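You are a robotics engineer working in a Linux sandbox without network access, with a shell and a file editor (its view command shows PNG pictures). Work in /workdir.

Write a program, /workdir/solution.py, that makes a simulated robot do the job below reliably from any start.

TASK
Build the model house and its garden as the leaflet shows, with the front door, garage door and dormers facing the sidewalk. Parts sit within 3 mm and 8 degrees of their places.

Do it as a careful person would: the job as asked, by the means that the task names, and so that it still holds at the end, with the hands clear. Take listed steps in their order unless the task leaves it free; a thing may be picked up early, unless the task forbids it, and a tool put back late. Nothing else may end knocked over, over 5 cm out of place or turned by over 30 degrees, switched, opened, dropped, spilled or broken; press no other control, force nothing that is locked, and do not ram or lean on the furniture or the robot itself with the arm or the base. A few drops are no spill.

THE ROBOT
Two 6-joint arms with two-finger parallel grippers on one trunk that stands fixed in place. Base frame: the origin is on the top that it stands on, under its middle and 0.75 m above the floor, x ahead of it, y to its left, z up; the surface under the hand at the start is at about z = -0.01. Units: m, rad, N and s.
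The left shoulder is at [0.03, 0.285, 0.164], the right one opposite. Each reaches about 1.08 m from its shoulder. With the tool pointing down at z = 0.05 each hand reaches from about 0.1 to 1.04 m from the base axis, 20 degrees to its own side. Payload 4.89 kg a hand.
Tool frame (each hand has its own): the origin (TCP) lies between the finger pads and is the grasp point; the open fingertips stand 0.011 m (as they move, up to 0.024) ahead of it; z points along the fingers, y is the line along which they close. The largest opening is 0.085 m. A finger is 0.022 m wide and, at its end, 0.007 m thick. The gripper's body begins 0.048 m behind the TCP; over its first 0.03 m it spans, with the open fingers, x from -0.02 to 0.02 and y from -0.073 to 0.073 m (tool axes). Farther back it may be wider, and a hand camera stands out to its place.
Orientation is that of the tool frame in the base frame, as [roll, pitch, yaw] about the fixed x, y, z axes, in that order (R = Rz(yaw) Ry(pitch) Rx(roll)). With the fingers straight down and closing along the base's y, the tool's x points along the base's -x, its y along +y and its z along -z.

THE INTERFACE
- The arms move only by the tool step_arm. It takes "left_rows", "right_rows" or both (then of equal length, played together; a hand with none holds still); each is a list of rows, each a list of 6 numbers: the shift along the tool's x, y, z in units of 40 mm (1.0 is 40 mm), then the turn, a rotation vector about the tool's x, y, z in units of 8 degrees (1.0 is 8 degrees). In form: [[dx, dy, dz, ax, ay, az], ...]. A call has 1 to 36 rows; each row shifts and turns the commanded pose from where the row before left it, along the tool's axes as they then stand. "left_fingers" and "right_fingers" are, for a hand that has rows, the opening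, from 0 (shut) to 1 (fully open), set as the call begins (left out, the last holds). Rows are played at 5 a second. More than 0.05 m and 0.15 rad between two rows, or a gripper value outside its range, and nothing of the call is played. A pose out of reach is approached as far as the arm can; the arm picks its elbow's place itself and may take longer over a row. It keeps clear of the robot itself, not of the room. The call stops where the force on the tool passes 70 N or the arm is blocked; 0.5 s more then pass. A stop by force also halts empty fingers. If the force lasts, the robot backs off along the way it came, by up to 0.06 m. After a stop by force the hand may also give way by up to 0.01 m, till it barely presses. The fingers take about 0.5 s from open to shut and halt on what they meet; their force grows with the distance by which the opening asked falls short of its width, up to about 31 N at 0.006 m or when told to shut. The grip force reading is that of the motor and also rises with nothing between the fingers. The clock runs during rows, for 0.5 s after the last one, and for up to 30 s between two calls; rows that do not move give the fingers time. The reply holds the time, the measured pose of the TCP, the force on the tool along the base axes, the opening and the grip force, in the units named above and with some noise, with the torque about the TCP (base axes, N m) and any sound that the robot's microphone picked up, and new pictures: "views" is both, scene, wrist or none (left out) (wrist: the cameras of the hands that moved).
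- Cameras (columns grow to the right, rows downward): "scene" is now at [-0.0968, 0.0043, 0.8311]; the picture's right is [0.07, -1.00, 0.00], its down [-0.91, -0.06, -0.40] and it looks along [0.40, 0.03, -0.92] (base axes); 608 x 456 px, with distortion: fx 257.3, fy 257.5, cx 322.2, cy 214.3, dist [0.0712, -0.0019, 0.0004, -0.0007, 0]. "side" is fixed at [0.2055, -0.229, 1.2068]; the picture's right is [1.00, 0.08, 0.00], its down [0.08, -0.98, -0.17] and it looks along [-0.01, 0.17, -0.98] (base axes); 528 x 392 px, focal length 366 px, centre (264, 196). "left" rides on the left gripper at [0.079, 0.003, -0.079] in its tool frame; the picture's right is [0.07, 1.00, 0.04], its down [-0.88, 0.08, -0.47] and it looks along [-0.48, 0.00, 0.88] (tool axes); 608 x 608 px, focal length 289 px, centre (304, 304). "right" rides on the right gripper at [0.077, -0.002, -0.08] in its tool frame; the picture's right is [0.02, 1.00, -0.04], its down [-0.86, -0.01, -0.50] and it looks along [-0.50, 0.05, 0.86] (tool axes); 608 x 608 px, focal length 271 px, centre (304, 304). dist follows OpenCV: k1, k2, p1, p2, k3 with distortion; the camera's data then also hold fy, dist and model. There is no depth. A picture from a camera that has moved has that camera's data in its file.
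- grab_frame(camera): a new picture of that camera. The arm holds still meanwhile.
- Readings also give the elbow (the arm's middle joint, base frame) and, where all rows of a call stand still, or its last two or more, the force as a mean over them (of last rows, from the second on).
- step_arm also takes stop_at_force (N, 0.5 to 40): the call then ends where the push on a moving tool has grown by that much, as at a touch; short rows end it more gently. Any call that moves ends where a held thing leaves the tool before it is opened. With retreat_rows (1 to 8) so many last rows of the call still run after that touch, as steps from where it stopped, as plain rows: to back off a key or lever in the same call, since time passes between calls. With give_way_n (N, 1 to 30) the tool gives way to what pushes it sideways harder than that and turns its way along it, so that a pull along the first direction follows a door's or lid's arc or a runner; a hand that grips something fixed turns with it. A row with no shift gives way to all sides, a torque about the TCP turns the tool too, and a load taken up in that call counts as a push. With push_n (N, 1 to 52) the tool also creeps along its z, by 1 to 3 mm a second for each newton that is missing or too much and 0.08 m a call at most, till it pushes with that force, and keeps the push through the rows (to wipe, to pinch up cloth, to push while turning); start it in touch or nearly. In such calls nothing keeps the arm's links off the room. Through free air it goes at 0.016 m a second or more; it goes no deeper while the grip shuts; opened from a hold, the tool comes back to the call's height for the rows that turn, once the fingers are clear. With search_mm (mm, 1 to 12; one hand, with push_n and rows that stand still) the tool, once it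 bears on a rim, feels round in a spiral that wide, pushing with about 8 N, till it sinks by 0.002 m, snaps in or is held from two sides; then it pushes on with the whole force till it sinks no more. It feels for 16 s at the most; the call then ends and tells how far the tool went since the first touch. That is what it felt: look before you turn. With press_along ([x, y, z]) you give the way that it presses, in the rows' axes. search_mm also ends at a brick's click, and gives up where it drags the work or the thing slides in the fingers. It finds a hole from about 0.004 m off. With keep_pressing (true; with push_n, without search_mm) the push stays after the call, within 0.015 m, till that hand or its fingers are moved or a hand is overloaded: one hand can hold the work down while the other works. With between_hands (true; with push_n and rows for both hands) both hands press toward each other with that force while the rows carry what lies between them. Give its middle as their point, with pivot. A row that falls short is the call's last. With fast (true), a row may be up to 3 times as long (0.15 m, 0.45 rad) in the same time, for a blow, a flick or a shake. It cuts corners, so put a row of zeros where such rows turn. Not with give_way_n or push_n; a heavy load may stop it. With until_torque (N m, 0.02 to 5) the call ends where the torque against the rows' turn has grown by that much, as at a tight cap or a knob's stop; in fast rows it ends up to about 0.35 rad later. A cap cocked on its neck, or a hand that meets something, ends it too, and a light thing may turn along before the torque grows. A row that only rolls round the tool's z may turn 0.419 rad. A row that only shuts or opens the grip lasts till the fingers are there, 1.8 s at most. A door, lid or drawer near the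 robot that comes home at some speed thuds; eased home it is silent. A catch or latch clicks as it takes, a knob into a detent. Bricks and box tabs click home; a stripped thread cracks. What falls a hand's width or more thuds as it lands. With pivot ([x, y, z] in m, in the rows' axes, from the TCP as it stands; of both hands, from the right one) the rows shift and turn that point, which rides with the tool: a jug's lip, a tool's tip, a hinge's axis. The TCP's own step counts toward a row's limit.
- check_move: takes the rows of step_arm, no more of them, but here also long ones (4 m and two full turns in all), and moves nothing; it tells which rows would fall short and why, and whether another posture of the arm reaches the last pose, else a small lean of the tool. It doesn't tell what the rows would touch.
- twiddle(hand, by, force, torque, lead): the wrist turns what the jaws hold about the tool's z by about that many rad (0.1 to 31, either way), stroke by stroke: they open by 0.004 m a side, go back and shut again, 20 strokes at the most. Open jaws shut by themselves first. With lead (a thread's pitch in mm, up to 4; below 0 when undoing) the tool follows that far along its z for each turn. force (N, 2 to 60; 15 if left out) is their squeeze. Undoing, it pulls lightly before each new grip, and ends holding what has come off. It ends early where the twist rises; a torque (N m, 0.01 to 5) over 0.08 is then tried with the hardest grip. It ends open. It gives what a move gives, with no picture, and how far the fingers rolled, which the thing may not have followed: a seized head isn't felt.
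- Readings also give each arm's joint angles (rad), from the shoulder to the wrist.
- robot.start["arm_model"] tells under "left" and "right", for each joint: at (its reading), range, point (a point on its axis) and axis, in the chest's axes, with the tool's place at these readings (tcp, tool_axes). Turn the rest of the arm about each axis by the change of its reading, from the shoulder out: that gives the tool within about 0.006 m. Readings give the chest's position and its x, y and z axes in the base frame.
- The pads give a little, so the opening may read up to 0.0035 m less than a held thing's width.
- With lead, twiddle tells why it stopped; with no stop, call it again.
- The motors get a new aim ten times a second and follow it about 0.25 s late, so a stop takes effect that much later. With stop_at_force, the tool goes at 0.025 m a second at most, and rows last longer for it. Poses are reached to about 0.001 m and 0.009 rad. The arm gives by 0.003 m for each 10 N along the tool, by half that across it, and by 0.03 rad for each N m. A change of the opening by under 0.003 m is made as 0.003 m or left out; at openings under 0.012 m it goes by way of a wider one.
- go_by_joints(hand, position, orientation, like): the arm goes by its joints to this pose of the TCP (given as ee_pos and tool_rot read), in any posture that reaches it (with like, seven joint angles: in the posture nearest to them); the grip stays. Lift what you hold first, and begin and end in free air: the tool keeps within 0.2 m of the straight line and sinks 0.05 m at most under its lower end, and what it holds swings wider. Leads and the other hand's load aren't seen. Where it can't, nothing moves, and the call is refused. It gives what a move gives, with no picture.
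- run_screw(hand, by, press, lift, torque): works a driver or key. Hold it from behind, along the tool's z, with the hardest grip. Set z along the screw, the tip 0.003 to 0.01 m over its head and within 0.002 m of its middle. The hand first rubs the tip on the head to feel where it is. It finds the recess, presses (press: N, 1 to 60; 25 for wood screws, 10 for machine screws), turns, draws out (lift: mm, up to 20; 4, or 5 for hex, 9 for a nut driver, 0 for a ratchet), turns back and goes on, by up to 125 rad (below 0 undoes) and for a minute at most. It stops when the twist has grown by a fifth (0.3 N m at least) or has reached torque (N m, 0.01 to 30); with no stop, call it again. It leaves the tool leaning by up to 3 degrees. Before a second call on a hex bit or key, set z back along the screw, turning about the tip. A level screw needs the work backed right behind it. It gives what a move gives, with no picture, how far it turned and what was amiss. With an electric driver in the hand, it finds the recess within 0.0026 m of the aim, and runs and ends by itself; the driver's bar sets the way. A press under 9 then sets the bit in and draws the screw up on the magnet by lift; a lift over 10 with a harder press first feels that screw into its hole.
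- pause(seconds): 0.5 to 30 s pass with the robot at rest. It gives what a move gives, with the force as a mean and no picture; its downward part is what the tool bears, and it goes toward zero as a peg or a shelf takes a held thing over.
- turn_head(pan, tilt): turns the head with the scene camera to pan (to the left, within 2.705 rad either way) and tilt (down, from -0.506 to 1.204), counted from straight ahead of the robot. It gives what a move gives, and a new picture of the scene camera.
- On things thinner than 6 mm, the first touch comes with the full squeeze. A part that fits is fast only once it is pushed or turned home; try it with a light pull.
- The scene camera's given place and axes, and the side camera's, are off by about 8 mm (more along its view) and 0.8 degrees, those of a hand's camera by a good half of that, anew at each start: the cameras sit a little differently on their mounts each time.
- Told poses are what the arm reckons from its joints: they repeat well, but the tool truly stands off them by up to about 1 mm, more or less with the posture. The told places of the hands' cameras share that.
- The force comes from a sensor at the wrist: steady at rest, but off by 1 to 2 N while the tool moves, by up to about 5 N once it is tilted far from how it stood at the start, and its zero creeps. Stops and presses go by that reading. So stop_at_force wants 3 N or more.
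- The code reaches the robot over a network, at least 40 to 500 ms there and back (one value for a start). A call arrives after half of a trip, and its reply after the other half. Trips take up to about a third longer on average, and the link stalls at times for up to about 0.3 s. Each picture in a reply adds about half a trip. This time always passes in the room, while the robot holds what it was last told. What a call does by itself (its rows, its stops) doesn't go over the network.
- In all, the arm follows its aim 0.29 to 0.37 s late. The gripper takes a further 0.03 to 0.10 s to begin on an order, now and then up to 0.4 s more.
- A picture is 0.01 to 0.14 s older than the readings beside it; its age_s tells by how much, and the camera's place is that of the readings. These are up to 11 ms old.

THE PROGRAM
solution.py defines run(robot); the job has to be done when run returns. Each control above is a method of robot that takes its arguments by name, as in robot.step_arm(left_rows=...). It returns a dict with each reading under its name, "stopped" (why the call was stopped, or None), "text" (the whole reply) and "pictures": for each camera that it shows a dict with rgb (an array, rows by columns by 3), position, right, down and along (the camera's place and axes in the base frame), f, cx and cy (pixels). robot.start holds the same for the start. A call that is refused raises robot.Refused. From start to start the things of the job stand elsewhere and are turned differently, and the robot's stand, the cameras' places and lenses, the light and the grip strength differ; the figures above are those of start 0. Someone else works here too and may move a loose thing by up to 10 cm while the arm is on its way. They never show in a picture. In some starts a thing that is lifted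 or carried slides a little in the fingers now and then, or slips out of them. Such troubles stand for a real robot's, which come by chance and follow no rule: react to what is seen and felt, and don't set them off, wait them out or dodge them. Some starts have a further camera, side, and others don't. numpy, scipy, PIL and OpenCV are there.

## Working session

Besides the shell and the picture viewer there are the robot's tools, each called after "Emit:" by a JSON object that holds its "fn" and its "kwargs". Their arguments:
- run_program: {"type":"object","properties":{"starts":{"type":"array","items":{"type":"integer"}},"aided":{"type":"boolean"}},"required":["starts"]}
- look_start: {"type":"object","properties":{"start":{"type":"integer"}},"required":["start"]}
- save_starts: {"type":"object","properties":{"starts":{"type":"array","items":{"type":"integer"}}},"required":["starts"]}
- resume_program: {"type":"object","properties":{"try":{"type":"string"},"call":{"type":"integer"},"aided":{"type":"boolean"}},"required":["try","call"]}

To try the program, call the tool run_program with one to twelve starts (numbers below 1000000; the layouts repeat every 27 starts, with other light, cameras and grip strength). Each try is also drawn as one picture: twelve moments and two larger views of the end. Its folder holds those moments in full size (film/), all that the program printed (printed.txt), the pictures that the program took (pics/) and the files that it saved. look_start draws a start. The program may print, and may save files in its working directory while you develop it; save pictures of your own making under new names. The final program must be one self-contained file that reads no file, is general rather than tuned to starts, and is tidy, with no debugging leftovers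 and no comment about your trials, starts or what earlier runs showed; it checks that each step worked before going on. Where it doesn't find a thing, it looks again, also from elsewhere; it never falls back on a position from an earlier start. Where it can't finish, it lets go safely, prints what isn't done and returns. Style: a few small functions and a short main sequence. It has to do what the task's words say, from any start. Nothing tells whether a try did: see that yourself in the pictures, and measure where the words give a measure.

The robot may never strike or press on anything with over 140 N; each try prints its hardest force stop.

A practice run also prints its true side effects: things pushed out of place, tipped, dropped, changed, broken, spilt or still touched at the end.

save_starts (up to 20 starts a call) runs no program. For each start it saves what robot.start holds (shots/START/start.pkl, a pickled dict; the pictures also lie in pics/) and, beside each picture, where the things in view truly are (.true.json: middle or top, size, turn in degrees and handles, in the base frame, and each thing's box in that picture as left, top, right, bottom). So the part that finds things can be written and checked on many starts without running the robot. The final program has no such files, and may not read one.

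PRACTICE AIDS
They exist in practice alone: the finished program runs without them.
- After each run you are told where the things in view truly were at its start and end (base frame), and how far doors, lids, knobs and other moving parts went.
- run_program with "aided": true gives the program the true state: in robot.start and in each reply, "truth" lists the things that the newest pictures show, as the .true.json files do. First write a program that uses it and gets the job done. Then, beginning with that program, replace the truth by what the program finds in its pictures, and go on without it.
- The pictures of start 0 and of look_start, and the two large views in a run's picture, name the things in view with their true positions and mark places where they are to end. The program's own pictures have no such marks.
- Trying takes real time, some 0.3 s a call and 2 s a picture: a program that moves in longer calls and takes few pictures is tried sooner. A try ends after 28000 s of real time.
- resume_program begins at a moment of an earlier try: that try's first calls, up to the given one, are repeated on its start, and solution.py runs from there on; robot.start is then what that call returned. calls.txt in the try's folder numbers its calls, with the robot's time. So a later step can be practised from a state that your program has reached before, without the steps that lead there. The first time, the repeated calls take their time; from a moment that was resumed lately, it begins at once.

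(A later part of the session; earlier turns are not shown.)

```bash
cd /workdir; cat src/h_handling.py src/i_main.py; cat dev/t_log.py dev/build.py
```

```text
# -------------------------------------------------------------- choosing a grip

TIGHT, TO_TAKE, TO_LET_GO = 0.0015, 0.012, 0.006


@dataclass
class Grip:
    """A part's pose in the tool's frame, the width between the fingers, and how poor a grip that is."""
    hold: np.ndarray
    width: float
    cost: float


@cache
def grips_on(shape, scale):
    """The grips in which both pads bear flat on the shape, the firm, upright and central ones first."""
    grips, top = [], shape.corners[:, 2].max()
    for yaw, tilt in product(range(0, 360 // min(len(shape.turns), 4), 90), range(-165, 181, 15)):
        axes = turn(yaw * DEG * Z) @ turn(tilt * DEG * Y) @ DOWN
        skin, flat = shape.skin @ axes * scale, abs(shape.outward @ axes[:, 1]) > 0.97
        for aside, height in product((0, -6, 6, -12, 12, -22, 22, -35, 35, -50, 50, -64, 64), np.arange(2.5, top, 2.5)):
            tips = (aside * heading(yaw * DEG) + height * Z) @ axes * scale
            between = (abs(skin[:, 0] - tips[0]) < 0.011) & (abs(skin[:, 2] - tips[2] + 0.016) < 0.016)
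            width = round(2 * abs(skin[between, 1]).max(initial=0), 4)
            touched = skin[between & flat & (abs(skin[:, 1]) > width / 2 - 0.0005)]
            if len(touched) > 12 and width < OPEN - TO_LET_GO:
                area, middle = 12e6 * np.sqrt(abs(np.linalg.det(np.cov(touched[:, ::2].T)))), touched.mean(0)
                off_pad = abs(middle - tips + 0.009 * Z) @ (50, 0, 20)
                cost = 50 / (area + 30) + (tilt / 50) ** 2 + 30 * norm(axes[:2] @ middle) + off_pad
                grips.append(Grip(pose(fingertips(width) * Z - tips, axes.T * scale), width, cost))
    return sorted(grips, key=lambda grip: grip.cost)


def awkwardness(scene, arm, T):
    """Grows with the wrist's roll and with a view past the fingertips that is blocked."""
    view = View(None, T @ arm.mount, None, None, None)
    return abs(arm.bearings(T)[6]) ** 2 + 10 * hidden_by(scene.built, view, apply(T, [0.02 * Z])).sum()


def hands_at(places, arm, grip, *checks):
    """The tool's poses for a part's places, as far as they are free at each (obstacles, opening)."""
    hands = places @ inv(grip.hold)
    hands = hands[hands[:, 2, 2] < -0.45]
    for obstacles, opening in checks:
        hands = hands[obstacles.allow(arm, hands, TIGHT, opening, spare=0.004)] if len(hands) else hands
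    return hands


def handiest(scene, hands, arm, load, opened, shut):
    """The least awkward of the tool's poses from which it can draw back, both open and loaded."""
    for hand in sorted(hands, key=lambda T: awkwardness(scene, arm, T))[:6]:
        if headroom(arm, hand, *opened, least=TIGHT) and headroom(arm, hand, *shut, load):
            return hand
    return None


def plan_carry(scene, part, places):
    """An arm and a grip that take the part to one of the places, and the part's pose at both ends."""
    others, everything = Obstacles(scene, part), Obstacles(scene)
    arms = sorted(scene.arms, key=lambda arm: abs(norm((part.middle - arm.shoulder)[:2]) - 0.45))
    for grip, arm in product(grips_on(part.shape, scene.scale), arms):
        taking, shut, leaving = (everything, grip.width + TO_TAKE), (others, grip.width), (others, grip.width + TO_LET_GO)
        starts = hands_at(part.T @ part.shape.turns, arm, grip, taking, shut)
        if len(starts) and len(ends := hands_at(places, arm, grip, leaving, shut)):
            load = load_balls(part.shape, grip.hold)
            hands = handiest(scene, starts, arm, load, taking, shut), handiest(scene, ends, arm, load, leaving, shut)
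            if all(hand is not None for hand in hands):
                return arm, grip, *(hands @ grip.hold)
    return None


def free_places(scene, part, tilt=0):
    """Poses of the part on roomy spots of the table near the plate, tilted by so many degrees."""
    room = Obstacles(scene, part).points.query(scene.top)[0] - part.shape.radius * scene.scale
    spots = scene.top[np.argsort(norm(scene.top - scene.built[0].middle, axis=1) - 5 * np.minimum(room, 0.07))]
    places = []
    for yaw, axis in product(range(0, 360, 45), (X, Y, -X, -Y) if tilt else [X]):
        T = pose(axes=turn(yaw * DEG * Z) @ turn(tilt * DEG * axis) * scene.scale) @ pose(-part.shape.middle)
        places += list(pose(some(spots[:24], 8) * (X + Y)) @ raised(T, scene.table - apply(T, part.shape.corners)[:, 2].min()))
    return np.array(places)


# --------------------------------------------------------------- handling parts

SQUEEZE = 0.003
NEARBY = (0.002, 0.002, 0, 0, 0, 0.06)
GRIPPED = (0.001, 0.001, 0.0002, 0.002, 0.002, 0.02)
STEADY = (0.0001, 0.0001, 0, 0, 0, 0.003)
SLID = (0.0005, 0.0005, 0.004, 0.01, 0.05, 0.01)
SWUNG = (0.002, 0.0005, 0.003, 0.01, 0.1, 0.01)
WARILY, GENTLY = dict(stride=0.004, stop_at_force=6), dict(stride=0.001, stop_at_force=5)


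def pick_up(scene, arm, part, grip):
    """Makes sure that the part is still there, grips it and measures how it sits in the fingers."""
    opening, others = grip.width + TO_TAKE, scene.things(part)
    height = headroom(arm, part.T @ inv(grip.hold), Obstacles(scene), opening)
    travel(scene, arm, backed(part.T @ inv(grip.hold), height), opening)
    views, part.score = [arm.look()], 0
    there, moved = checked(part, views, others, [], NEARBY), checked(part, views, others, SHIFTS)
    seen = moved if moved.score > 1.08 * there.score else there
    say("hover", seen.score, (seen.middle - part.middle) * 1e3)
    if seen.score < STILL_THERE or norm(seen.middle - part.middle) > 0.004:
        raise Setback("a part is no longer where it was")
    goal = seen.T @ inv(grip.hold)
    reach(arm, backed(goal, height - 0.004), goal, wait=0, **WARILY)
    arm.set_fingers(grip.width - SQUEEZE)
    if not -0.002 < arm.width - grip.width < 0.0025:
        arm.set_fingers(opening)
        raise Setback("the fingers didn't close on a part as they should")
    arm.held = fitted(seen, [arm.look()], GRIPPED, others=others)
    arm.hold = inv(arm.T) @ arm.held.T
    scene.loose.remove(part)
    say("gripped", arm.held.score, (arm.held.middle - seen.middle) @ axes_of(arm.T) * 1e3, arm.width * 1e3, grip.width * 1e3)


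def measure_hold(scene, arm, view):
    """Sees whether the held part has slid or swung in the fingers, and how it sits there now."""
    held, across = replace(arm.held, T=arm.T @ arm.hold), arm.T[:3, 1]
    pads, axes = apply(arm.T, (fingertips(arm.width) - 0.005) * Z), np.c_[np.cross(across, Z), across, Z]

    def slid(angle, spread):
        swung = replace(held, T=nudge(np.r_[0 * X, angle * DEG * across], pads) @ held.T)
        found = fitted(swung, [view], (*spread, 0.6 / held.shape.radius), (16, 12, 8, 6, 4, 3, 2), scene.built, axes)
        return replace(found, T=pose(found.middle, axes_of(found.T) * scene.scale) @ pose(-held.shape.middle))

    best = steady = fitted(held, [view], STEADY, (3, 2), scene.built)
    swung = max((slid(way * angle, SWUNG) for way in (-1, 1) for angle in (8, 17, 28, 40, 55)), key=lambda part: part.score)
    for other, gain, least in ((slid(0, SLID), 1.1, 0), (swung, 1.15, 0.72)):
        if other.score > max(gain * best.score, least):
            best = other
    say("hold", "SAME" if best is steady else "SWUNG" if best is swung else "SLID", steady.score, best.score, (best.middle - held.middle) @ axes_of(arm.T) * 1e3, turn_of(best.T @ inv(held.T)) @ axes_of(arm.T) / DEG)
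    arm.held = best
    arm.hold = inv(arm.T) @ arm.held.T


def seeming_shift(scene, bearer, view):
    """How far the built things of a kind seem to be off their places in a view."""
    middle = np.mean([thing.middle for thing in scene.built if thing.shape is bearer], 0)

    def shift(x, shape):
        return nudge(x[:6], view.eye) @ nudge(x[6:] * (shape is bearer), middle)

    def sights(x):
        return [(thing.shape, shift(x, thing.shape) @ thing.T, view, scene.things(thing)) for thing in scene.built]

    spread = np.array([*[0.0007] * 3, *[0.002] * 3, 0.0004, 0.0004, 0, 0, 0, 0.006])
    return shift(adjust(sights, spread, (4, 3, 2, 1.5)), bearer)


def bring_over(scene, arm, place, height):
    """Brings the held part to a height over its place, coming down a little away from the house."""
    top = headroom(arm, place @ inv(arm.hold), Obstacles(scene), arm.width, load_of(arm), -1) or 0.05
    travel(scene, arm, raised(place, top) @ inv(arm.hold))
    measure_hold(scene, arm, arm.look())
    goal = raised(place, height) @ inv(arm.hold)
    outward = place_of(place - scene.seat(STEPS[1])) * (X + Y)
    away = pose(0.003 * outward / (norm(outward) + 0.001))
    reach(arm, away @ arm.T, away @ raised(goal, 0.004), raised(goal, 0.003), goal, **WARILY)


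def lower_in(scene, arm, step, aim, left, drop):
    """Lowers the hand gently from a height over its aim; a part passes a high wall at a distance, then follows it."""
    low, high = step.depth * scene.scale, (step.depth + abs(step.wall)) * scene.scale
    to_wall = np.sign(step.wall) * unit(scene.built[0].T[:3, 1])

    def at(height):
        return pose(np.interp(height, (low + 0.003, high - 0.005), (0.0002, -0.0013)) * to_wall + height * Z) @ aim

    lift, start = 0.004 * (left < high + 0.002), min(left, high) + 0.002
    bends = [height for height in (high - 0.005, low + 0.003) if step.wall and height < start]
    if not arm.move(raised(arm.T, lift), at(left + lift), at(start), **WARILY):
        arm.move(*map(at, bends), at(drop - 0.001 if drop else -0.003), **GENTLY)


def put_in(scene, arm, step, seat):
    """Lowers the held part into its seat, trying again in a spiral where it meets a rim; gives the drop that is left."""
    seat = nudge(np.r_[0 * X, 0.08 * DEG * step.wall * unit(scene.built[0].T[:3, 0])], place_of(seat)) @ seat
    rim = deepest = (step.depth + abs(step.wall)) * scene.scale
    bring_over(scene, arm, seat, rim + 0.005)
    obstacles, centre, aside, misses = Obstacles(scene), 0 * Z, 0 * Z, 0
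    drops = np.arange(step.drop, step.depth - 2, 0.5) * scene.scale
    while misses < (22 if deepest == rim else 10):
        view = arm.look()
        measure_hold(scene, arm, view)
        shift = seeming_shift(scene, step.bearer, without(view, [arm.held]))
        goal = shift @ seat @ inv(arm.hold)
        left = place_of(arm.T - goal)[2]
        free = obstacles.allow(arm, raised(seat @ inv(arm.hold), drops), 0, arm.width, spare=-0.005)
        say("TOUCH", step.name, misses, "left", round(left / scene.scale, 2), "drop", drops[free][:1] * 1e3, "off", place_of(arm.T - goal) @ axes_of(scene.built[0].T) * 1e3, "seat", place_of(shift @ seat - seat) @ axes_of(scene.built[0].T) * 1e3, "x", arm.T[:3, 0] @ axes_of(scene.built[0].T), "aside", aside @ axes_of(scene.built[0].T) * 1e3, arm.name)
        if not free.any() or norm(turn_of(inv(arm.T) @ goal)) > 10 * DEG:
            raise Setback(f"the {step.name} has shifted too far in the fingers")
        if left < drops[free][0] + 0.0016:
            return drops[free][0]
        if left < min(0.6 * rim, deepest - 0.004):
            deepest, centre, misses = left, aside, 1
        aside = centre + 0.00045 * np.sqrt(misses) * heading(2.4 * misses)
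        lower_in(scene, arm, step, pose(aside) @ goal, left, drops[free][0])
        misses += 1
    raise Setback(f"the {step.name} doesn't go in")


def let_go(scene, arm):
    """Opens the fingers; the part counts as loose and in doubt till it has been looked at."""
    scene.loose.append(replace(arm.held, score=0))
    arm.held = None
    arm.set_fingers(arm.width + TO_LET_GO)
    rise(scene, arm, arm.width)


def set_down(scene, arm, place):
    bring_over(scene, arm, place, 0.006)
    arm.move(raised(arm.T, -0.014), **GENTLY)
    let_go(scene, arm)


def put_aside(scene, arm):
    """Sets what the arm holds down on a free spot of the table, or else on whatever is below it."""
    checks = [(Obstacles(scene), arm.width + wider) for wider in (TO_LET_GO, 0)]
    for tilt in range(0, 181, 30):
        hands = hands_at(free_places(scene, arm.held, tilt), arm, Grip(arm.hold, arm.width, 0), *checks)
        if (hand := handiest(scene, hands, arm, load_of(arm), *checks)) is not None:
            return set_down(scene, arm, hand @ arm.hold)
    arm.move(raised(arm.T, scene.table - place_of(arm.T)[2]), **WARILY)
    return let_go(scene, arm)


def shift_part(scene, part):
    """Takes a part to a free spot of the table, as near upright as can be; tells whether it could."""
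    for tilt in range(0, max(1, int(np.arccos(np.clip(axes_of(part.T)[2, 2], -1, 1)) / DEG) - 30), 15):
        if plan := plan_carry(scene, part, free_places(scene, part, tilt)):
            arm, grip, part.T, place = plan
            say("SHIFT", nm(part), tilt, arm.name, grip.cost)
            pick_up(scene, arm, part, grip)
            set_down(scene, arm, place)
            look_for_parts(scene, [place_of(arm.T)])
            return True
    return False


# ------------------------------------------------------------------- the job


def survey(scene):
    take_stock(scene, scene.top, 0.28, scene.views)
    if scene.missing():
        take_stock(scene, scene.top, 0.23)
    scene.unknown = 0


def inspect(scene, parts):
    """Looks at built parts from several sides, and makes sure that they sit in their places."""
    count = len(scene.built)
    check_again(scene, look_at(scene, np.array([part.top + 0.003 * Z for part in parts]), 0.22, 3))
    if len(scene.built) < count:
        raise Setback("a part isn't in its place")


def make_room(scene, parts):
    """Shifts one of the parts, or else one of their neighbours, so that another grip can be had."""
    apart = {thing: min(norm(thing.middle - part.middle) for part in parts) for thing in scene.loose}
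    neighbours = [thing for thing in sorted(apart, key=apart.get) if apart[thing] < 0.16 and thing.shape is not RACK]
    if not any(shift_part(scene, thing) for thing in neighbours):
        raise Setback("a part can't be gripped where it lies")


def fit_part(scene, step, part):
    """Takes the part to the step's seat and looks whether it stayed there; tells whether a grip served."""
    plan = plan_carry(scene, part, scene.seat(step) @ pose(step.drop * Z) @ step.shape.turns)
    if plan:
        arm, grip, part.T, seat = plan
        seat = seat @ pose(-step.drop * Z)
        pick_up(scene, arm, part, grip)
        drop = put_in(scene, arm, step, seat)
        let_go(scene, arm)
        scene.built.append(part := replace(scene.loose.pop(), T=seat, score=1, step=step))
        if drop or not sits(tell(part, checked(part, [arm.look()], scene.things(part), [], GRIPPED), "released"), seat):
            inspect(scene, [part])
    return bool(plan)


def work_on(scene, step):
    """Fits the step's part, or clears away what keeps it from being fitted."""
    nearest = sorted(scene.loose, key=lambda thing: norm(thing.middle - place_of(scene.seat(step))))
    parts = [thing for thing in nearest if thing.shape is step.shape]
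    strays = [thing for thing in nearest if PLATE.hides(1000 * Z, apply(inv(scene.built[0].T), [thing.middle]) * (X + Y) - Z)]
    say("=====", step.name)
    snapshot(scene)
    if not parts:
        raise Setback(f"the {step.name} wasn't found")
    if strays and strays != parts[:1]:
        make_room(scene, strays)
    elif not any(fit_part(scene, step, part) for part in parts):
        make_room(scene, parts)


def build(scene):
    """Goes on with the next step, or checks the whole model; tells whether there is more to do."""
    if steps := scene.to_do():
        work_on(scene, steps[0])
    else:
        inspect(scene, scene.built[1:])
    return bool(steps)


def recover(scene):
    """Frees the hands and looks at what has happened around them."""
    places = [place_of(arm.T) for arm in scene.arms]
    for arm in scene.arms:
        if arm.held:
            put_aside(scene, arm)
            places.append(place_of(arm.T))
    look_for_parts(scene, places)


def clear_hands(scene):
    for arm in scene.arms:
        if arm.held:
            put_aside(scene, arm)
        travel(scene, arm, arm.parked)


def persist(robot, scene, task, remedy=None):
    """Repeats the task till it has no more to do, or has been tried too often without any progress."""
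    tries, upset = Counter(), False
    while max(tries.values(), default=0) < 8:
        tries[len(scene.built)] += 1
        try:
            if upset and remedy:
                remedy(scene)
            upset = False
            if not task(scene):
                return True
        except (Setback, robot.Refused) as setback:
            print("Setback:", setback)
            say("SETBACK", setback)
            snapshot(scene)
            upset = True
    return False


def run(robot):
    scene = Scene(robot)
    if persist(robot, scene, take_in_room) and persist(robot, scene, survey):
        persist(robot, scene, build, recover)
    persist(robot, scene, clear_hands)
    if scene.to_do():
        print("Not in place:", ", ".join(step.name for step in scene.to_do()))

# ---- dev logging
import pickle, time, traceback
np.set_printoptions(precision=4,suppress=True,linewidth=220)
def say(*a): print('[%.0f]'%time.process_time(),*a,file=open('log.txt','a'))
class Recorder:
    def __init__(s,robot):
        s.robot=robot;s.start=robot.start;s.Refused=robot.Refused;s.n=0;s.f=open('calls.pkl','wb');s.keep('start',{},robot.start)
    def keep(s,name,kw,o):
        o=dict(o);o['pictures']={k:dict(p,rgb=cv2.imencode('.png',p['rgb'])[1]) for k,p in o.get('pictures',{}).items() if k in('left','right')}
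        pickle.dump((name,kw,o),s.f);s.f.flush()
    def __getattr__(s,name):
        def call(**kw):
            o=getattr(s.robot,name)(**kw);s.n+=1;s.keep(name,kw,o);s.last=o
            if name=='step_arm':
                h='left' if 'left_rows' in kw else 'right'
                say('  #%d'%s.n,h,len(kw[h+'_rows']),'t',o['time'],o[h+'_ee_pos'],'F',o[h+'_force'],'w',o[h+'_width'],o['stopped'] or '',{k:v for k,v in o.items() if k not in s.start and 'allow a turn' not in k and 'mean' not in k} or '')
            else: say('  #%d'%s.n,name,kw)
            return o
        return call
def nm(t): return [k for k,v in globals().items() if v is t.shape][0]
def tell(thing,seen,tag='again'):
    say(tag, nm(thing), thing.step is not None, seen.score, (seen.middle - thing.middle)@axes_of(thing.T) * 1e3, turn_of(seen.T @ inv(thing.T)) / DEG);return seen
def snapshot(scene):
    scene.arms[0].robot.keep('state',dict(things=[[(nm(t),t.T) for t in g] for g in (scene.fixed,scene.built,scene.loose)],steps=[t.step and t.step.name for t in scene.built],frame=scene.arms[0].frame,lens=[a.lens for a in scene.arms],white=[a.white for a in scene.arms],table=scene.table,scale=scene.scale,top=scene.top),{})
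_run=run
def run(robot):
    try: _run(Recorder(robot))
    except Exception as e: say(traceback.format_exc());print('CRASH',repr(e))
"""build.py [dev files...]: solution.py = src/*.py + dev tails"""
import glob,sys
open('/workdir/solution.py','w').write(''.join(open(f).read() for f in sorted(glob.glob('/workdir/src/*.py'))+['/workdir/dev/'+a for a in sys.argv[1:]]))
```

```bash
cd /workdir/dev; python3 build.py t_log.py; cd ..; python3 -c "import solution; print('ok')"; cp -r src /tmp/src_015; cat dev/sm.py; cat dev/lg.py; df -h /workdir | tail -1; du -sh runs
```

```text
ok
"""sm.py run-number: one-paragraph summary per start"""
import sys,glob,re
for f in sorted(glob.glob(f'/workdir/runs/{sys.argv[1]}*/log.txt')):
    out=[];n=''
    for l in open(f):
        l=re.sub(r'^\[\d+\] ','',l).replace('np.float64','').replace('array','');w=l.split()
        if not w: continue
        if w[0][0]=='#':
            n=w[0]
            if 'heard' in l: out.append(n+':'+l.split("'heard': ")[1][:14].strip())
        elif w[0]=='=====': out.append('|'+''.join(x[:1] for x in w[1:-1])+w[-1][:3])
        elif w[0]=='TOUCH':
            k=w.index('left',2)
            if w[k-1]!='0' and (w[k-1]!='1' or abs(float(w[k+1])-4*('dormer' in l))>1.3): out.append('%.1f'%float(w[k+1]))
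        elif w[0]=='hold' and w[1]!='SAME':
            v=[float(x) for x in re.findall(r'-?\d+\.\d*',l)]
            if abs(v[4])>1.5 or abs(v[6])>3: out.append('s(%.0f,%.0fd)'%(v[4],v[6]))
        elif w[0] in('SETBACK','STRUCK','SHIFT','seated','Traceback','FAULT'): out.append('<%s %s>'%(n,l.strip()[:44]))
        elif w[0]=='closer': out.append('<closer %s %.2f>'%(w[1],float(w[3])))
        elif w[0]=='hover' and float(w[1])<.45: out.append('hov%.2f'%float(w[1]))
        elif w[0] in('released','again') and float(w[3])<.42: out.append('%s:%s%.2f'%(w[0][:3],w[1][:5],float(w[3])))
        elif w[0]=='found' and (any('|' in o for o in out) or float(w[2])<.58): out.append('<found %s %.2f up%s>'%(w[1],float(w[2]),re.findall(r'-?\d+\.\d*',l)[-1][:5]))
        elif w[0]=='plate' and float(w[3] if w[1]!='guess' else w[2])<(.7 if w[1]!='guess' else .45): out.append(l.strip()[:20])
    print(f.split('/')[3],re.sub(r'(\|\w+ )+(?=\|)','',' '.join(out)).replace('SETBACK ','!'))
"""lg.py RUN a b : compact log between calls"""
import sys,re
a,b=map(int,sys.argv[2:4]);n=0
for l in open(f'/workdir/runs/{sys.argv[1]}/log.txt'):
    l=re.sub(r'^\[\d+\] +','',l).replace('np.float64','').replace('array','').strip()
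    if l[:1]=='#': n=int(l.split()[0][1:])
    if not a<=n<=b or 'grab_frame' in l or l.startswith('again'): continue
    if l[0]=='#':
        m=re.match(r'(#\d+) (\w)\w+ (\d+) t \S+ (\[.*?\]) F (\[.*?\]) w (\S+)(.*)',l)
        print(m[1],m[2]+m[3],*['%.1f'%(x*1e3) for x in eval(m[4])],'F',*[round(x) for x in eval(m[5])],'w%.1f'%(float(m[6])*1e3),'STOP'*('stopped' in m[7]),'SHORT'*('reach' in m[7]),*re.findall(r"heard': '(\w+)",m[7]))
    else:
        l=re.sub(r'-?\d+\.\d*',lambda m:('%.2f' if l.startswith(('hold','hov','rel','gri','found')) and .1<float(m[0])<1 else '%.1f')%float(m[0]),l);l=re.sub(r'[(),]| +(?=[ \]])|(?<=\[) +','',l).replace('-0.0 ','0 ').replace('0.0 ','0 ')
        if l.startswith('hold'): l=re.sub(r'\[.*?\] *\[.*?\]','',l,count=1)
        if l.startswith('TOUCH'): l=re.sub(r' x \[.*?\]','',l)
        print('   ',l[:150])
/dev/vda        252G  7.5G   74G  10% /
5.9G	runs
```

Emit:
{"fn": "run_program", "kwargs": {"starts": [139,144,147,135,140,150,152,153]}}

```text
start 139: the program ran to its end; ended at 970 s after 378 calls; force stops 0; side effects: none; picture: runs/015_start139/film.png
truly, at the start (base frame, m): brick ground floor middle [0.266, 0.403, 0.022], turned 84.0 degrees; upper floor middle [0.527, 0.362, 0.019], turned 165.0 degrees; main roof middle [0.087, 0.274, 0.018], turned 14.0 degrees; dormer middle [0.223, -0.264, 0.016], turned 130.0 degrees; dormer middle [0.301, -0.186, 0.016], turned 19.0 degrees; chimney middle [0.319, -0.257, 0.018], turned -76.0 degrees; brick garage middle [0.318, -0.32, 0.02], turned -162.0 degrees; garage roof middle [0.056, -0.202, 0.013], turned 103.0 degrees; porch deck middle [0.118, -0.128, 0.006], turned -149.0 degrees; porch roof middle [0.16, -0.282, 0.01], turned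 -25.0 degrees; porch column middle [0.173, -0.055, 0.02], turned 67.0 degrees; porch column middle [0.593, -0.298, 0.02], turned -33.0 degrees; round model tree middle [0.385, 0.425, 0.031], turned -140.0 degrees; round model tree middle [0.461, -0.249, 0.031], turned -137.0 degrees; model cypress middle [0.467, -0.33, 0.042], turned -141.0 degrees; model hedge middle [0.581, 0.533, 0.01], turned 121.0 degrees
truly, at the end (base frame, m): brick ground floor middle [0.346, 0.098, 0.04], turned -96.0 degrees; upper floor middle [0.346, 0.098, 0.075], turned 84.0 degrees; main roof middle [0.087, 0.274, 0.018], turned 14.0 degrees; dormer middle [0.223, -0.264, 0.016], turned 130.0 degrees; dormer middle [0.301, -0.186, 0.016], turned 19.0 degrees; chimney middle [0.319, -0.257, 0.018], turned -76.0 degrees; brick garage middle [0.331, -0.006, 0.037], turned -96.0 degrees; garage roof middle [0.331, -0.006, 0.064], turned -96.0 degrees; porch deck middle [0.305, 0.117, 0.02], turned -96.0 degrees; porch roof middle [0.305, 0.117, 0.062], turned 84.0 degrees; porch column middle [0.306, 0.135, 0.037], turned 84.0 degrees; porch column middle [0.303, 0.098, 0.037], turned -6.0 degrees; round model tree middle [0.385, 0.425, 0.031], turned -140.0 degrees; round model tree middle [0.461, -0.249, 0.031], turned -137.0 degrees; model cypress middle [0.467, -0.33, 0.042], turned -141.0 degrees; model hedge middle [0.581, 0.533, 0.01], turned 121.0 degrees
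Setback: a part can't be gripped where it lies
Setback: a part can't be gripped where it lies
Setback: a part can't be gripped where it lies
Setback: a part can't be gripped where it lies
Setback: a part can't be gripped where it lies
Setback: a part can't be gripped where it lies
Setback: a part can't be gripped where it lies
Setback: a part can't be gripped where it lies
Not in place: main roof, chimney, left dormer, right dormer, hedge, fence, cypress, left round tree, right round tree

start 144: the program ran to its end; ended at 2202 s after 755 calls; force stops 0; side effects: none; picture: runs/015_start144/film.png
truly, at the start (base frame, m): brick ground floor middle [0.207, 0.221, 0.019], turned 95.0 degrees; upper floor middle [0.114, 0.203, 0.015], turned -88.0 degrees; main roof middle [0.485, 0.377, 0.014], turned 12.0 degrees; dormer middle [0.482, -0.469, 0.012], turned 4.0 degrees; dormer middle [0.389, -0.371, 0.012], turned 174.0 degrees; chimney middle [0.293, -0.279, 0.014], turned -113.0 degrees; brick garage middle [0.229, 0.424, 0.016], turned -121.0 degrees; garage roof middle [0.312, 0.422, 0.009], turned -92.0 degrees; porch deck middle [0.528, -0.301, 0.003], turned 166.0 degrees; porch roof middle [0.216, -0.426, 0.006], turned -162.0 degrees; porch column middle [0.293, -0.233, 0.016], turned -156.0 degrees; porch column middle [0.452, -0.123, 0.016], turned -5.0 degrees; round model tree middle [0.382, -0.293, 0.027], turned 167.0 degrees; round model tree middle [0.249, -0.32, 0.027], turned -38.0 degrees; model cypress middle [0.445, 0.02, 0.038], turned -177.0 degrees; model hedge middle [0.06, -0.275, 0.007], turned 179.0 degrees
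truly, at the end (base frame, m): brick ground floor middle [0.333, 0.012, 0.036], turned -84.0 degrees; upper floor middle [0.333, 0.012, 0.071], turned -84.0 degrees; main roof middle [0.333, 0.012, 0.101], turned -84.0 degrees; dormer middle [0.323, -0.023, 0.103], turned 95.0 degrees; dormer middle [0.316, 0.043, 0.103], turned -85.0 degrees; chimney middle [0.345, -0.047, 0.119], turned -84.0 degrees; brick garage middle [0.339, -0.092, 0.033], turned -85.0 degrees; garage roof middle [0.339, -0.092, 0.059], turned -85.0 degrees; porch deck middle [0.29, 0.022, 0.016], turned -84.0 degrees; porch roof middle [0.29, 0.022, 0.058], turned -84.0 degrees; porch column middle [0.292, 0.004, 0.033], turned -174.0 degrees; porch column middle [0.288, 0.04, 0.033], turned 6.0 degrees; round model tree middle [0.264, 0.096, 0.033], turned -173.0 degrees; round model tree middle [0.268, -0.149, 0.033], turned -32.0 degrees; model cypress middle [0.349, 0.118, 0.044], turned 146.0 degrees; model hedge middle [0.239, -0.033, 0.019], turned 96.0 degrees
Setback: the hedge has shifted too far in the fingers

start 147: the program did not end by itself; ended at 332 s after 117 calls; force stops 0; side effects: none; picture: runs/015_start147/film.png
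truly, at the start (base frame, m): brick ground floor middle [0.394, 0.281, 0.016], turned 83.0 degrees; upper floor middle [0.598, 0.302, 0.012], turned 155.0 degrees; main roof middle [0.306, 0.377, 0.011], turned 51.0 degrees; dormer middle [0.296, -0.147, 0.009], turned -49.0 degrees; dormer middle [0.346, -0.283, 0.009], turned -108.0 degrees; chimney middle [0.45, -0.094, 0.012], turned -160.0 degrees; brick garage middle [0.43, 0.423, 0.013], turned -174.0 degrees; garage roof middle [0.038, -0.262, 0.006], turned -3.0 degrees; porch deck middle [0.168, 0.116, 0.0], turned 169.0 degrees; porch roof middle [0.464, 0.528, 0.004], turned 22.0 degrees; porch column middle [0.141, -0.114, 0.013], turned -61.0 degrees; porch column middle [0.262, -0.183, 0.013], turned -131.0 degrees; round model tree middle [0.164, 0.023, 0.024], turned -166.0 degrees; round model tree middle [0.521, -0.322, 0.024], turned -62.0 degrees; model cypress middle [0.293, -0.416, 0.035], turned -75.0 degrees; model hedge middle [0.32, -0.228, 0.004], turned 89.0 degrees
truly, at the end (base frame, m): brick ground floor middle [0.394, 0.281, 0.016], turned 83.0 degrees; upper floor middle [0.598, 0.302, 0.012], turned 155.0 degrees; main roof middle [0.306, 0.377, 0.011], turned 51.0 degrees; dormer middle [0.296, -0.147, 0.009], turned -49.0 degrees; dormer middle [0.346, -0.283, 0.009], turned -108.0 degrees; chimney middle [0.45, -0.094, 0.012], turned -160.0 degrees; brick garage middle [0.43, 0.423, 0.013], turned -174.0 degrees; garage roof middle [0.038, -0.262, 0.006], turned -3.0 degrees; porch deck middle [0.168, 0.116, 0.0], turned 169.0 degrees; porch roof middle [0.464, 0.528, 0.004], turned 22.0 degrees; porch column middle [0.141, -0.114, 0.013], turned -61.0 degrees; porch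 column middle [0.262, -0.183, 0.013], turned -131.0 degrees; round model tree middle [0.164, 0.023, 0.024], turned -166.0 degrees; round model tree middle [0.521, -0.322, 0.024], turned -62.0 degrees; model cypress middle [0.293, -0.416, 0.035], turned -75.0 degrees; model hedge middle [0.32, -0.228, 0.004], turned 89.0 degrees

start 135: the program ran to its end; ended at 1317 s after 439 calls; force stops 0; side effects: none; picture: runs/015_start135/film.png
truly, at the start (base frame, m): brick ground floor middle [0.048, 0.241, 0.015], turned 140.0 degrees; upper floor middle [0.522, 0.295, 0.01], turned 49.0 degrees; main roof middle [0.247, 0.305, 0.009], turned 90.0 degrees; dormer middle [0.465, -0.126, 0.007], turned -26.0 degrees; dormer middle [0.222, -0.229, 0.007], turned -176.0 degrees; chimney middle [0.16, -0.129, 0.01], turned 148.0 degrees; brick garage middle [0.522, 0.446, 0.012], turned 66.0 degrees; garage roof middle [0.253, 0.517, 0.004], turned -107.0 degrees; porch deck middle [0.221, -0.288, -0.003], turned -108.0 degrees; porch roof middle [0.257, -0.441, 0.001], turned 174.0 degrees; porch column middle [0.35, -0.48, 0.012], turned -49.0 degrees; porch column middle [0.383, -0.402, 0.012], turned 7.0 degrees; round model tree middle [0.361, -0.2, 0.024], turned -34.0 degrees; round model tree middle [0.562, -0.245, 0.024], turned -120.0 degrees; model cypress middle [0.299, -0.182, 0.036], turned 148.0 degrees; model hedge middle [0.585, -0.332, 0.002], turned 39.0 degrees
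truly, at the end (base frame, m): brick ground floor middle [0.348, 0.043, 0.034], turned -89.0 degrees; upper floor middle [0.348, 0.044, 0.072], turned -88.0 degrees; main roof middle [0.347, 0.044, 0.104], turned -88.0 degrees; dormer middle [0.331, 0.079, 0.107], turned -88.0 degrees; dormer middle [0.333, 0.008, 0.107], turned -88.0 degrees; chimney middle [0.356, -0.021, 0.124], turned -178.0 degrees; brick garage middle [0.345, -0.069, 0.031], turned -89.0 degrees; garage roof middle [0.344, -0.069, 0.059], turned 91.0 degrees; porch deck middle [0.301, 0.058, 0.012], turned -88.0 degrees; porch roof middle [0.301, 0.058, 0.057], turned -88.0 degrees; porch column middle [0.302, 0.038, 0.031], turned 1.0 degrees; porch column middle [0.301, 0.078, 0.031], turned 1.0 degrees; round model tree middle [0.279, 0.14, 0.031], turned -25.0 degrees; round model tree middle [0.264, -0.125, 0.031], turned -152.0 degrees; model cypress middle [0.373, 0.157, 0.042], turned -130.0 degrees; model hedge middle [0.242, 0.002, 0.015], turned 91.0 degrees

start 140: the program ran to its end; ended at 1495 s after 477 calls; force stops 0; side effects: none; picture: runs/015_start140/film.png
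truly, at the start (base frame, m): brick ground floor middle [0.51, 0.233, 0.021], turned -93.0 degrees; upper floor middle [0.361, 0.161, 0.017], turned -90.0 degrees; main roof middle [0.103, 0.242, 0.016], turned -50.0 degrees; dormer middle [0.117, -0.239, 0.014], turned 145.0 degrees; dormer middle [0.309, -0.307, 0.014], turned -78.0 degrees; chimney middle [0.353, -0.37, 0.017], turned 172.0 degrees; brick garage middle [0.545, -0.565, 0.018], turned 17.0 degrees; garage roof middle [0.401, 0.299, 0.011], turned 22.0 degrees; porch deck middle [0.559, -0.39, 0.005], turned 61.0 degrees; porch roof middle [0.485, 0.389, 0.008], turned -169.0 degrees; porch column middle [0.387, -0.334, 0.018], turned -67.0 degrees; porch column middle [0.268, -0.339, 0.018], turned -16.0 degrees; round model tree middle [0.464, -0.214, 0.03], turned 17.0 degrees; round model tree middle [0.592, -0.499, 0.03], turned 20.0 degrees; model cypress middle [0.205, -0.538, 0.041], turned -70.0 degrees; model hedge middle [0.167, -0.164, 0.009], turned -51.0 degrees
truly, at the end (base frame, m): brick ground floor middle [0.352, -0.088, 0.039], turned -91.0 degrees; upper floor middle [0.352, -0.088, 0.075], turned -92.0 degrees; main roof middle [0.351, -0.088, 0.106], turned -92.0 degrees; dormer middle [0.336, -0.121, 0.108], turned -92.0 degrees; dormer middle [0.338, -0.054, 0.108], turned 88.0 degrees; chimney middle [0.355, -0.15, 0.125], turned 178.0 degrees; brick garage middle [0.344, -0.194, 0.036], turned -91.0 degrees; garage roof middle [0.345, -0.194, 0.063], turned 89.0 degrees; porch deck middle [0.309, -0.072, 0.019], turned 89.0 degrees; porch roof middle [0.308, -0.072, 0.061], turned 89.0 degrees; porch column middle [0.308, -0.092, 0.036], turned -91.0 degrees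; porch column middle [0.309, -0.054, 0.036], turned 89.0 degrees; round model tree middle [0.291, 0.006, 0.036], turned 15.0 degrees; round model tree middle [0.265, -0.244, 0.036], turned 61.0 degrees; model cypress middle [0.381, 0.018, 0.047], turned 50.0 degrees; model hedge middle [0.25, -0.123, 0.022], turned -91.0 degrees
Setback: a part slipped out of the fingers

start 150: the program ran to its end; ended at 2085 s after 757 calls; force stops 0; side effects: none; picture: runs/015_start150/film.png
truly, at the start (base frame, m): brick ground floor middle [0.362, 0.368, 0.022], turned 83.0 degrees; upper floor middle [0.515, 0.302, 0.018], turned -100.0 degrees; main roof middle [0.228, 0.299, 0.017], turned -107.0 degrees; dormer middle [0.328, -0.153, 0.015], turned -88.0 degrees; dormer middle [0.368, -0.217, 0.015], turned -145.0 degrees; chimney middle [0.325, -0.39, 0.017], turned 107.0 degrees; brick garage middle [0.396, -0.448, 0.019], turned -86.0 degrees; garage roof middle [0.327, 0.584, 0.011], turned -38.0 degrees; porch deck middle [0.077, -0.246, 0.005], turned 133.0 degrees; porch roof middle [0.566, -0.269, 0.008], turned 35.0 degrees; porch column middle [0.291, -0.289, 0.019], turned 56.0 degrees; porch column middle [0.326, -0.233, 0.019], turned 56.0 degrees; round model tree middle [0.53, -0.326, 0.031], turned -44.0 degrees; round model tree middle [0.471, 0.497, 0.031], turned 177.0 degrees; model cypress middle [0.248, -0.449, 0.043], turned 28.0 degrees; model hedge middle [0.095, -0.061, 0.009], turned -101.0 degrees
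truly, at the end (base frame, m): brick ground floor middle [0.381, 0.078, 0.04], turned -100.0 degrees; upper floor middle [0.381, 0.078, 0.078], turned 80.0 degrees; main roof middle [0.381, 0.078, 0.11], turned -100.0 degrees; dormer middle [0.372, 0.116, 0.112], turned -100.0 degrees; dormer middle [0.36, 0.047, 0.112], turned -99.0 degrees; chimney middle [0.375, 0.014, 0.129], turned 170.0 degrees; brick garage middle [0.357, -0.03, 0.037], turned -100.0 degrees; garage roof middle [0.356, -0.03, 0.065], turned -100.0 degrees; porch deck middle [0.339, 0.101, 0.019], turned 80.0 degrees; porch roof middle [0.34, 0.102, 0.063], turned 80.0 degrees; porch column middle [0.336, 0.082, 0.037], turned 80.0 degrees; porch column middle [0.343, 0.121, 0.037], turned 170.0 degrees; round model tree middle [0.268, -0.068, 0.037], turned -7.0 degrees; round model tree middle [0.333, 0.184, 0.037], turned 121.0 degrees; model cypress middle [0.428, 0.182, 0.049], turned 51.0 degrees; model hedge middle [0.272, 0.059, 0.022], turned -100.0 degrees
Setback: the left column has shifted too far in the fingers
Setback: stopped in row 8 (left hand): the force on the tool changed by as much as was asked; the commanded pose now lies on the row's line, as far along as the tool got
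Setback: stopped in row 17 (left hand): the force on the tool changed by as much as was asked; the commanded pose now lies on the row's line, as far along as the tool got
Setback: stopped in row 6 (left hand): the force on the tool changed by as much as was asked; the commanded pose now lies on the row's line, as far along as the tool got
Setback: a part slipped out of the fingers

start 152: the program ran to its end; ended at 1229 s after 479 calls; force stops 0; side effects: none; picture: runs/015_start152/film.png
truly, at the start (base frame, m): brick ground floor middle [0.248, 0.421, 0.022], turned -170.0 degrees; upper floor middle [0.369, 0.344, 0.018], turned -112.0 degrees; main roof middle [0.486, 0.337, 0.017], turned -102.0 degrees; dormer middle [0.339, -0.188, 0.015], turned -5.0 degrees; dormer middle [0.215, -0.168, 0.015], turned -124.0 degrees; chimney middle [0.468, -0.403, 0.017], turned 95.0 degrees; brick garage middle [0.444, 0.509, 0.019], turned -62.0 degrees; garage roof middle [0.672, 0.323, 0.012], turned -36.0 degrees; porch deck middle [0.191, 0.112, 0.005], turned -164.0 degrees; porch roof middle [0.139, -0.254, 0.009], turned -134.0 degrees; porch column middle [0.221, -0.438, 0.019], turned -26.0 degrees; porch column middle [0.274, -0.23, 0.019], turned 74.0 degrees; round model tree middle [0.191, -0.275, 0.031], turned 83.0 degrees; round model tree middle [0.309, -0.261, 0.031], turned -61.0 degrees; model cypress middle [0.156, -0.057, 0.043], turned 116.0 degrees; model hedge middle [0.46, -0.104, 0.009], turned 26.0 degrees
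truly, at the end (base frame, m): brick ground floor middle [0.38, 0.069, 0.041], turned -101.0 degrees; upper floor middle [0.38, 0.069, 0.078], turned 79.0 degrees; main roof middle [0.38, 0.069, 0.11], turned -101.0 degrees; dormer middle [0.371, 0.107, 0.112], turned -101.0 degrees; dormer middle [0.358, 0.037, 0.112], turned -101.0 degrees; chimney middle [0.373, 0.005, 0.129], turned 169.0 degrees; brick garage middle [0.354, -0.038, 0.038], turned -101.0 degrees; garage roof middle [0.354, -0.038, 0.066], turned -100.0 degrees; porch deck middle [0.339, 0.092, 0.019], turned -101.0 degrees; porch roof middle [0.338, 0.092, 0.064], turned -101.0 degrees; porch column middle [0.335, 0.073, 0.038], turned 169.0 degrees; porch column middle [0.343, 0.112, 0.038], turned -101.0 degrees; round model tree middle [0.265, -0.076, 0.038], turned 100.0 degrees; round model tree middle [0.334, 0.176, 0.038], turned 35.0 degrees; model cypress middle [0.428, 0.173, 0.049], turned 101.0 degrees; model hedge middle [0.27, 0.051, 0.023], turned 79.0 degrees
Setback: the left column has shifted too far in the fingers

start 153: the program ran to its end; ended at 1156 s after 409 calls; force stops 0; side effects: none; picture: runs/015_start153/film.png
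truly, at the start (base frame, m): brick ground floor middle [0.486, 0.372, 0.015], turned 55.0 degrees; upper floor middle [0.0, 0.161, 0.012], turned -177.0 degrees; main roof middle [0.455, 0.081, 0.011], turned -93.0 degrees; dormer middle [0.474, -0.301, 0.009], turned 14.0 degrees; dormer middle [0.243, -0.254, 0.009], turned 113.0 degrees; chimney middle [0.357, -0.229, 0.011], turned 176.0 degrees; brick garage middle [0.518, -0.256, 0.013], turned -80.0 degrees; garage roof middle [0.488, 0.505, 0.006], turned 78.0 degrees; porch deck middle [0.574, -0.382, 0.0], turned 15.0 degrees; porch roof middle [0.337, -0.324, 0.003], turned 99.0 degrees; porch column middle [0.271, 0.314, 0.013], turned 139.0 degrees; porch column middle [0.356, -0.153, 0.013], turned -71.0 degrees; round model tree middle [0.516, -0.354, 0.024], turned -66.0 degrees; round model tree middle [0.176, -0.232, 0.024], turned -140.0 degrees; model cypress middle [0.071, -0.139, 0.034], turned 175.0 degrees; model hedge middle [0.192, -0.332, 0.004], turned -19.0 degrees
truly, at the end (base frame, m): brick ground floor middle [0.327, 0.061, 0.032], turned -92.0 degrees; upper floor middle [0.327, 0.061, 0.067], turned 88.0 degrees; main roof middle [0.455, 0.081, 0.011], turned -93.0 degrees; dormer middle [0.474, -0.301, 0.009], turned 14.0 degrees; dormer middle [0.243, -0.254, 0.009], turned 113.0 degrees; chimney middle [0.357, -0.229, 0.011], turned 176.0 degrees; brick garage middle [0.319, -0.04, 0.03], turned -92.0 degrees; garage roof middle [0.319, -0.04, 0.055], turned 88.0 degrees; porch deck middle [0.286, 0.076, 0.013], turned 88.0 degrees; porch roof middle [0.286, 0.077, 0.053], turned -92.0 degrees; porch column middle [0.285, 0.058, 0.03], turned -92.0 degrees; porch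 column middle [0.286, 0.094, 0.03], turned -92.0 degrees; round model tree middle [0.516, -0.354, 0.024], turned -66.0 degrees; round model tree middle [0.176, -0.232, 0.024], turned -140.0 degrees; model cypress middle [0.071, -0.139, 0.034], turned 175.0 degrees; model hedge middle [0.192, -0.332, 0.004], turned -19.0 degrees
Setback: a part is no longer where it was
Setback: the left column has shifted too far in the fingers
Setback: a part can't be gripped where it lies
Setback: a part can't be gripped where it lies
Setback: a part can't be gripped where it lies
Setback: a part can't be gripped where it lies
Setback: a part can't be gripped where it lies
Setback: a part can't be gripped where it lies
Setback: a part can't be gripped where it lies
Setback: a part can't be gripped where it lies
Not in place: main roof, chimney, left dormer, right dormer, hedge, fence, cypress, left round tree, right round tree
```

```bash
cd /workdir; python3 dev/sm.py 015 | cut -c1-900; tail -5 runs/015_start147/log.txt | cut -c1-250; cat runs/015_start147/printed.txt | tail; tail -3 runs/015_start147/calls.txt | cut -c1-200; dmesg 2>/dev/null | tail -5
```

```text
015_start135 |rrtre
015_start139 |lcol 7.7 -0.3 |mroo <#257 !a part can't be gripped where it lie> |mroo <#274 !a part can't be gripped where it lie> |mroo <#286 !a part can't be gripped where it lie> |mroo <#296 !a part can't be gripped where it lie> |mroo <#308 !a part can't be gripped where it lie> |mroo <#316 !a part can't be gripped where it lie> |mroo <#349 !a part can't be gripped where it lie> |mroo <#375 !a part can't be gripped where it lie>
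015_start140 <closer FENCE 0.69> |gar s(3,-4d) s(4,5d) 4.5 4.6 5.1 -0.1 |uflo <#252 !a part slipped out of the fingers> <found UPPER_FLOOR 0.77 up1.> |chi 15.0 0.3 |ldor 25.1 8.8 3.8 |cyp 10.5 11.7 -0.4 |lrtre rel:ROUND0.41 |rrtre
015_start144 <closer PORCH_ROOF 0.00> <closer PORCH_ROOF 0.00> <closer PORCH_ROOF 0.00> <closer PORCH_ROOF 0.00> <closer PORCH_ROOF 0.00> <closer PORCH_ROOF 0.00> |gflo s(9,-4d) s(3,3d) |gar <#259 SHIFT GARAGE 0 right 0.3245802413681468> <#282 STRUCK GARAGE> <found GARAGE 0.86 up1.> <closer PORCH_ROOF 0.45> <closer PORCH_ROOF 0.68> <found PORCH_ROOF 0.68 up1.> |rcol 8.4 7.7 -0.1 |mroo s(2,-1d) 5.1 0.7 |hed s(-1,31d) 7.4 <#625 !the hedge has shifted too far in the> <#648 STRUCK HEDGE> <found HEDGE 0.88 up1.> |hed -1.5 |rrtre
015_start147 
015_start150 <closer COLUMN 0.75> <closer COLUMN 0.77> <closer PORCH_ROOF 0.00> <closer PORCH_ROOF 0.00> <closer PORCH_ROOF 0.00> <closer PORCH_ROOF 0.00> <closer PORCH_ROOF 0.00> <closer PORCH_ROOF 0.00> |pdec 1.9 2.1 2.7 2.6 2.6 3.4 2.5 -0.3 |lcol s(-3,14d) 12.2 12.0 12.1 12.2 s(-0,-19d) 11.2 <#333 !the left column has shifted too far > s(2,0d) <#354 STRUCK COLUMN> <found COLUMN 0.61 up1.> <closer PORCH_ROOF 0.58> <found PORCH_ROOF 0.58 up1.> |lcol 7.5 -0.2 |rcol 8.2 8.1 0.2 |proo s(2,1d) |uflo 4.5 0.1 |chi 16.1 0.2 |rdor 8.9 3.4 |hed s(2,1d) |fen <#657 !stopped in row 8 (left hand): the fo> s(-0,-18d) <#661 !stopped in row 17 (left hand): the f> <#665 !stopped in row 6 (left hand): the fo> <#666 !a part slipped out of the fingers> <found FENCE 0.63 up1.> |fen 4.3 0.2 |rrtre
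015_start152 |lcol s(3,-15d) <#183 !the left column has shifted too far > s(-4,16d) <#209 STRUCK COLUMN> <found COLUMN 0.78 up1.> |lcol 8.2 0.3 |rcol 7.6 7.9 -0.0 |rdor 8.8 3.5 |cyp 10.2 -0.8 |rrtre
015_start153 |pdec s(2,0d) |gflo 4.5 -0.2 |gar hov0.06 <#149 !a part is no longer where it was> <#157 STRUCK GARAGE> <found GARAGE 0.83 up1.> |lcol s(2,-16d) <#206 !the left column has shifted too far > <#233 STRUCK COLUMN> <found COLUMN 0.70 up0.> |mroo <#306 !a part can't be gripped where it lie> |mroo <#322 !a part can't be gripped where it lie> |mroo <#336 !a part can't be gripped where it lie> |mroo <#346 !a part can't be gripped where it lie> |mroo <#360 !a part can't be gripped where it lie> |mroo <#374 !a part can't be gripped where it lie> |mroo <#386 !a part can't be gripped where it lie> |mroo <#406 !a part can't be gripped where it lie>
[22]   #113 left 36 t 319.9 [-0.1191, 0.8405, 0.3393] F [-0.1, 0.5, -0.3] w 0.0852  
[22]   #114 left 8 t 322.3 [-0.309, 0.7256, 0.3527] F [-0.2, 0.4, -0.1] w 0.0852  
[22]   #115 right 36 t 330.5 [0.5671, -0.3893, 0.1774] F [-0.1, 0.4, 2.6] w 0.0852  
[22]   #116 right 2 t 331.7 [0.5671, -0.3893, 0.1775] F [0.0, 0.8, 2.5] w 0.0852  
[22]   #117 grab_frame {'camera': 'right'}
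115 330.5 s step_arm
116 331.7 s step_arm
117 331.8 s grab_frame
```

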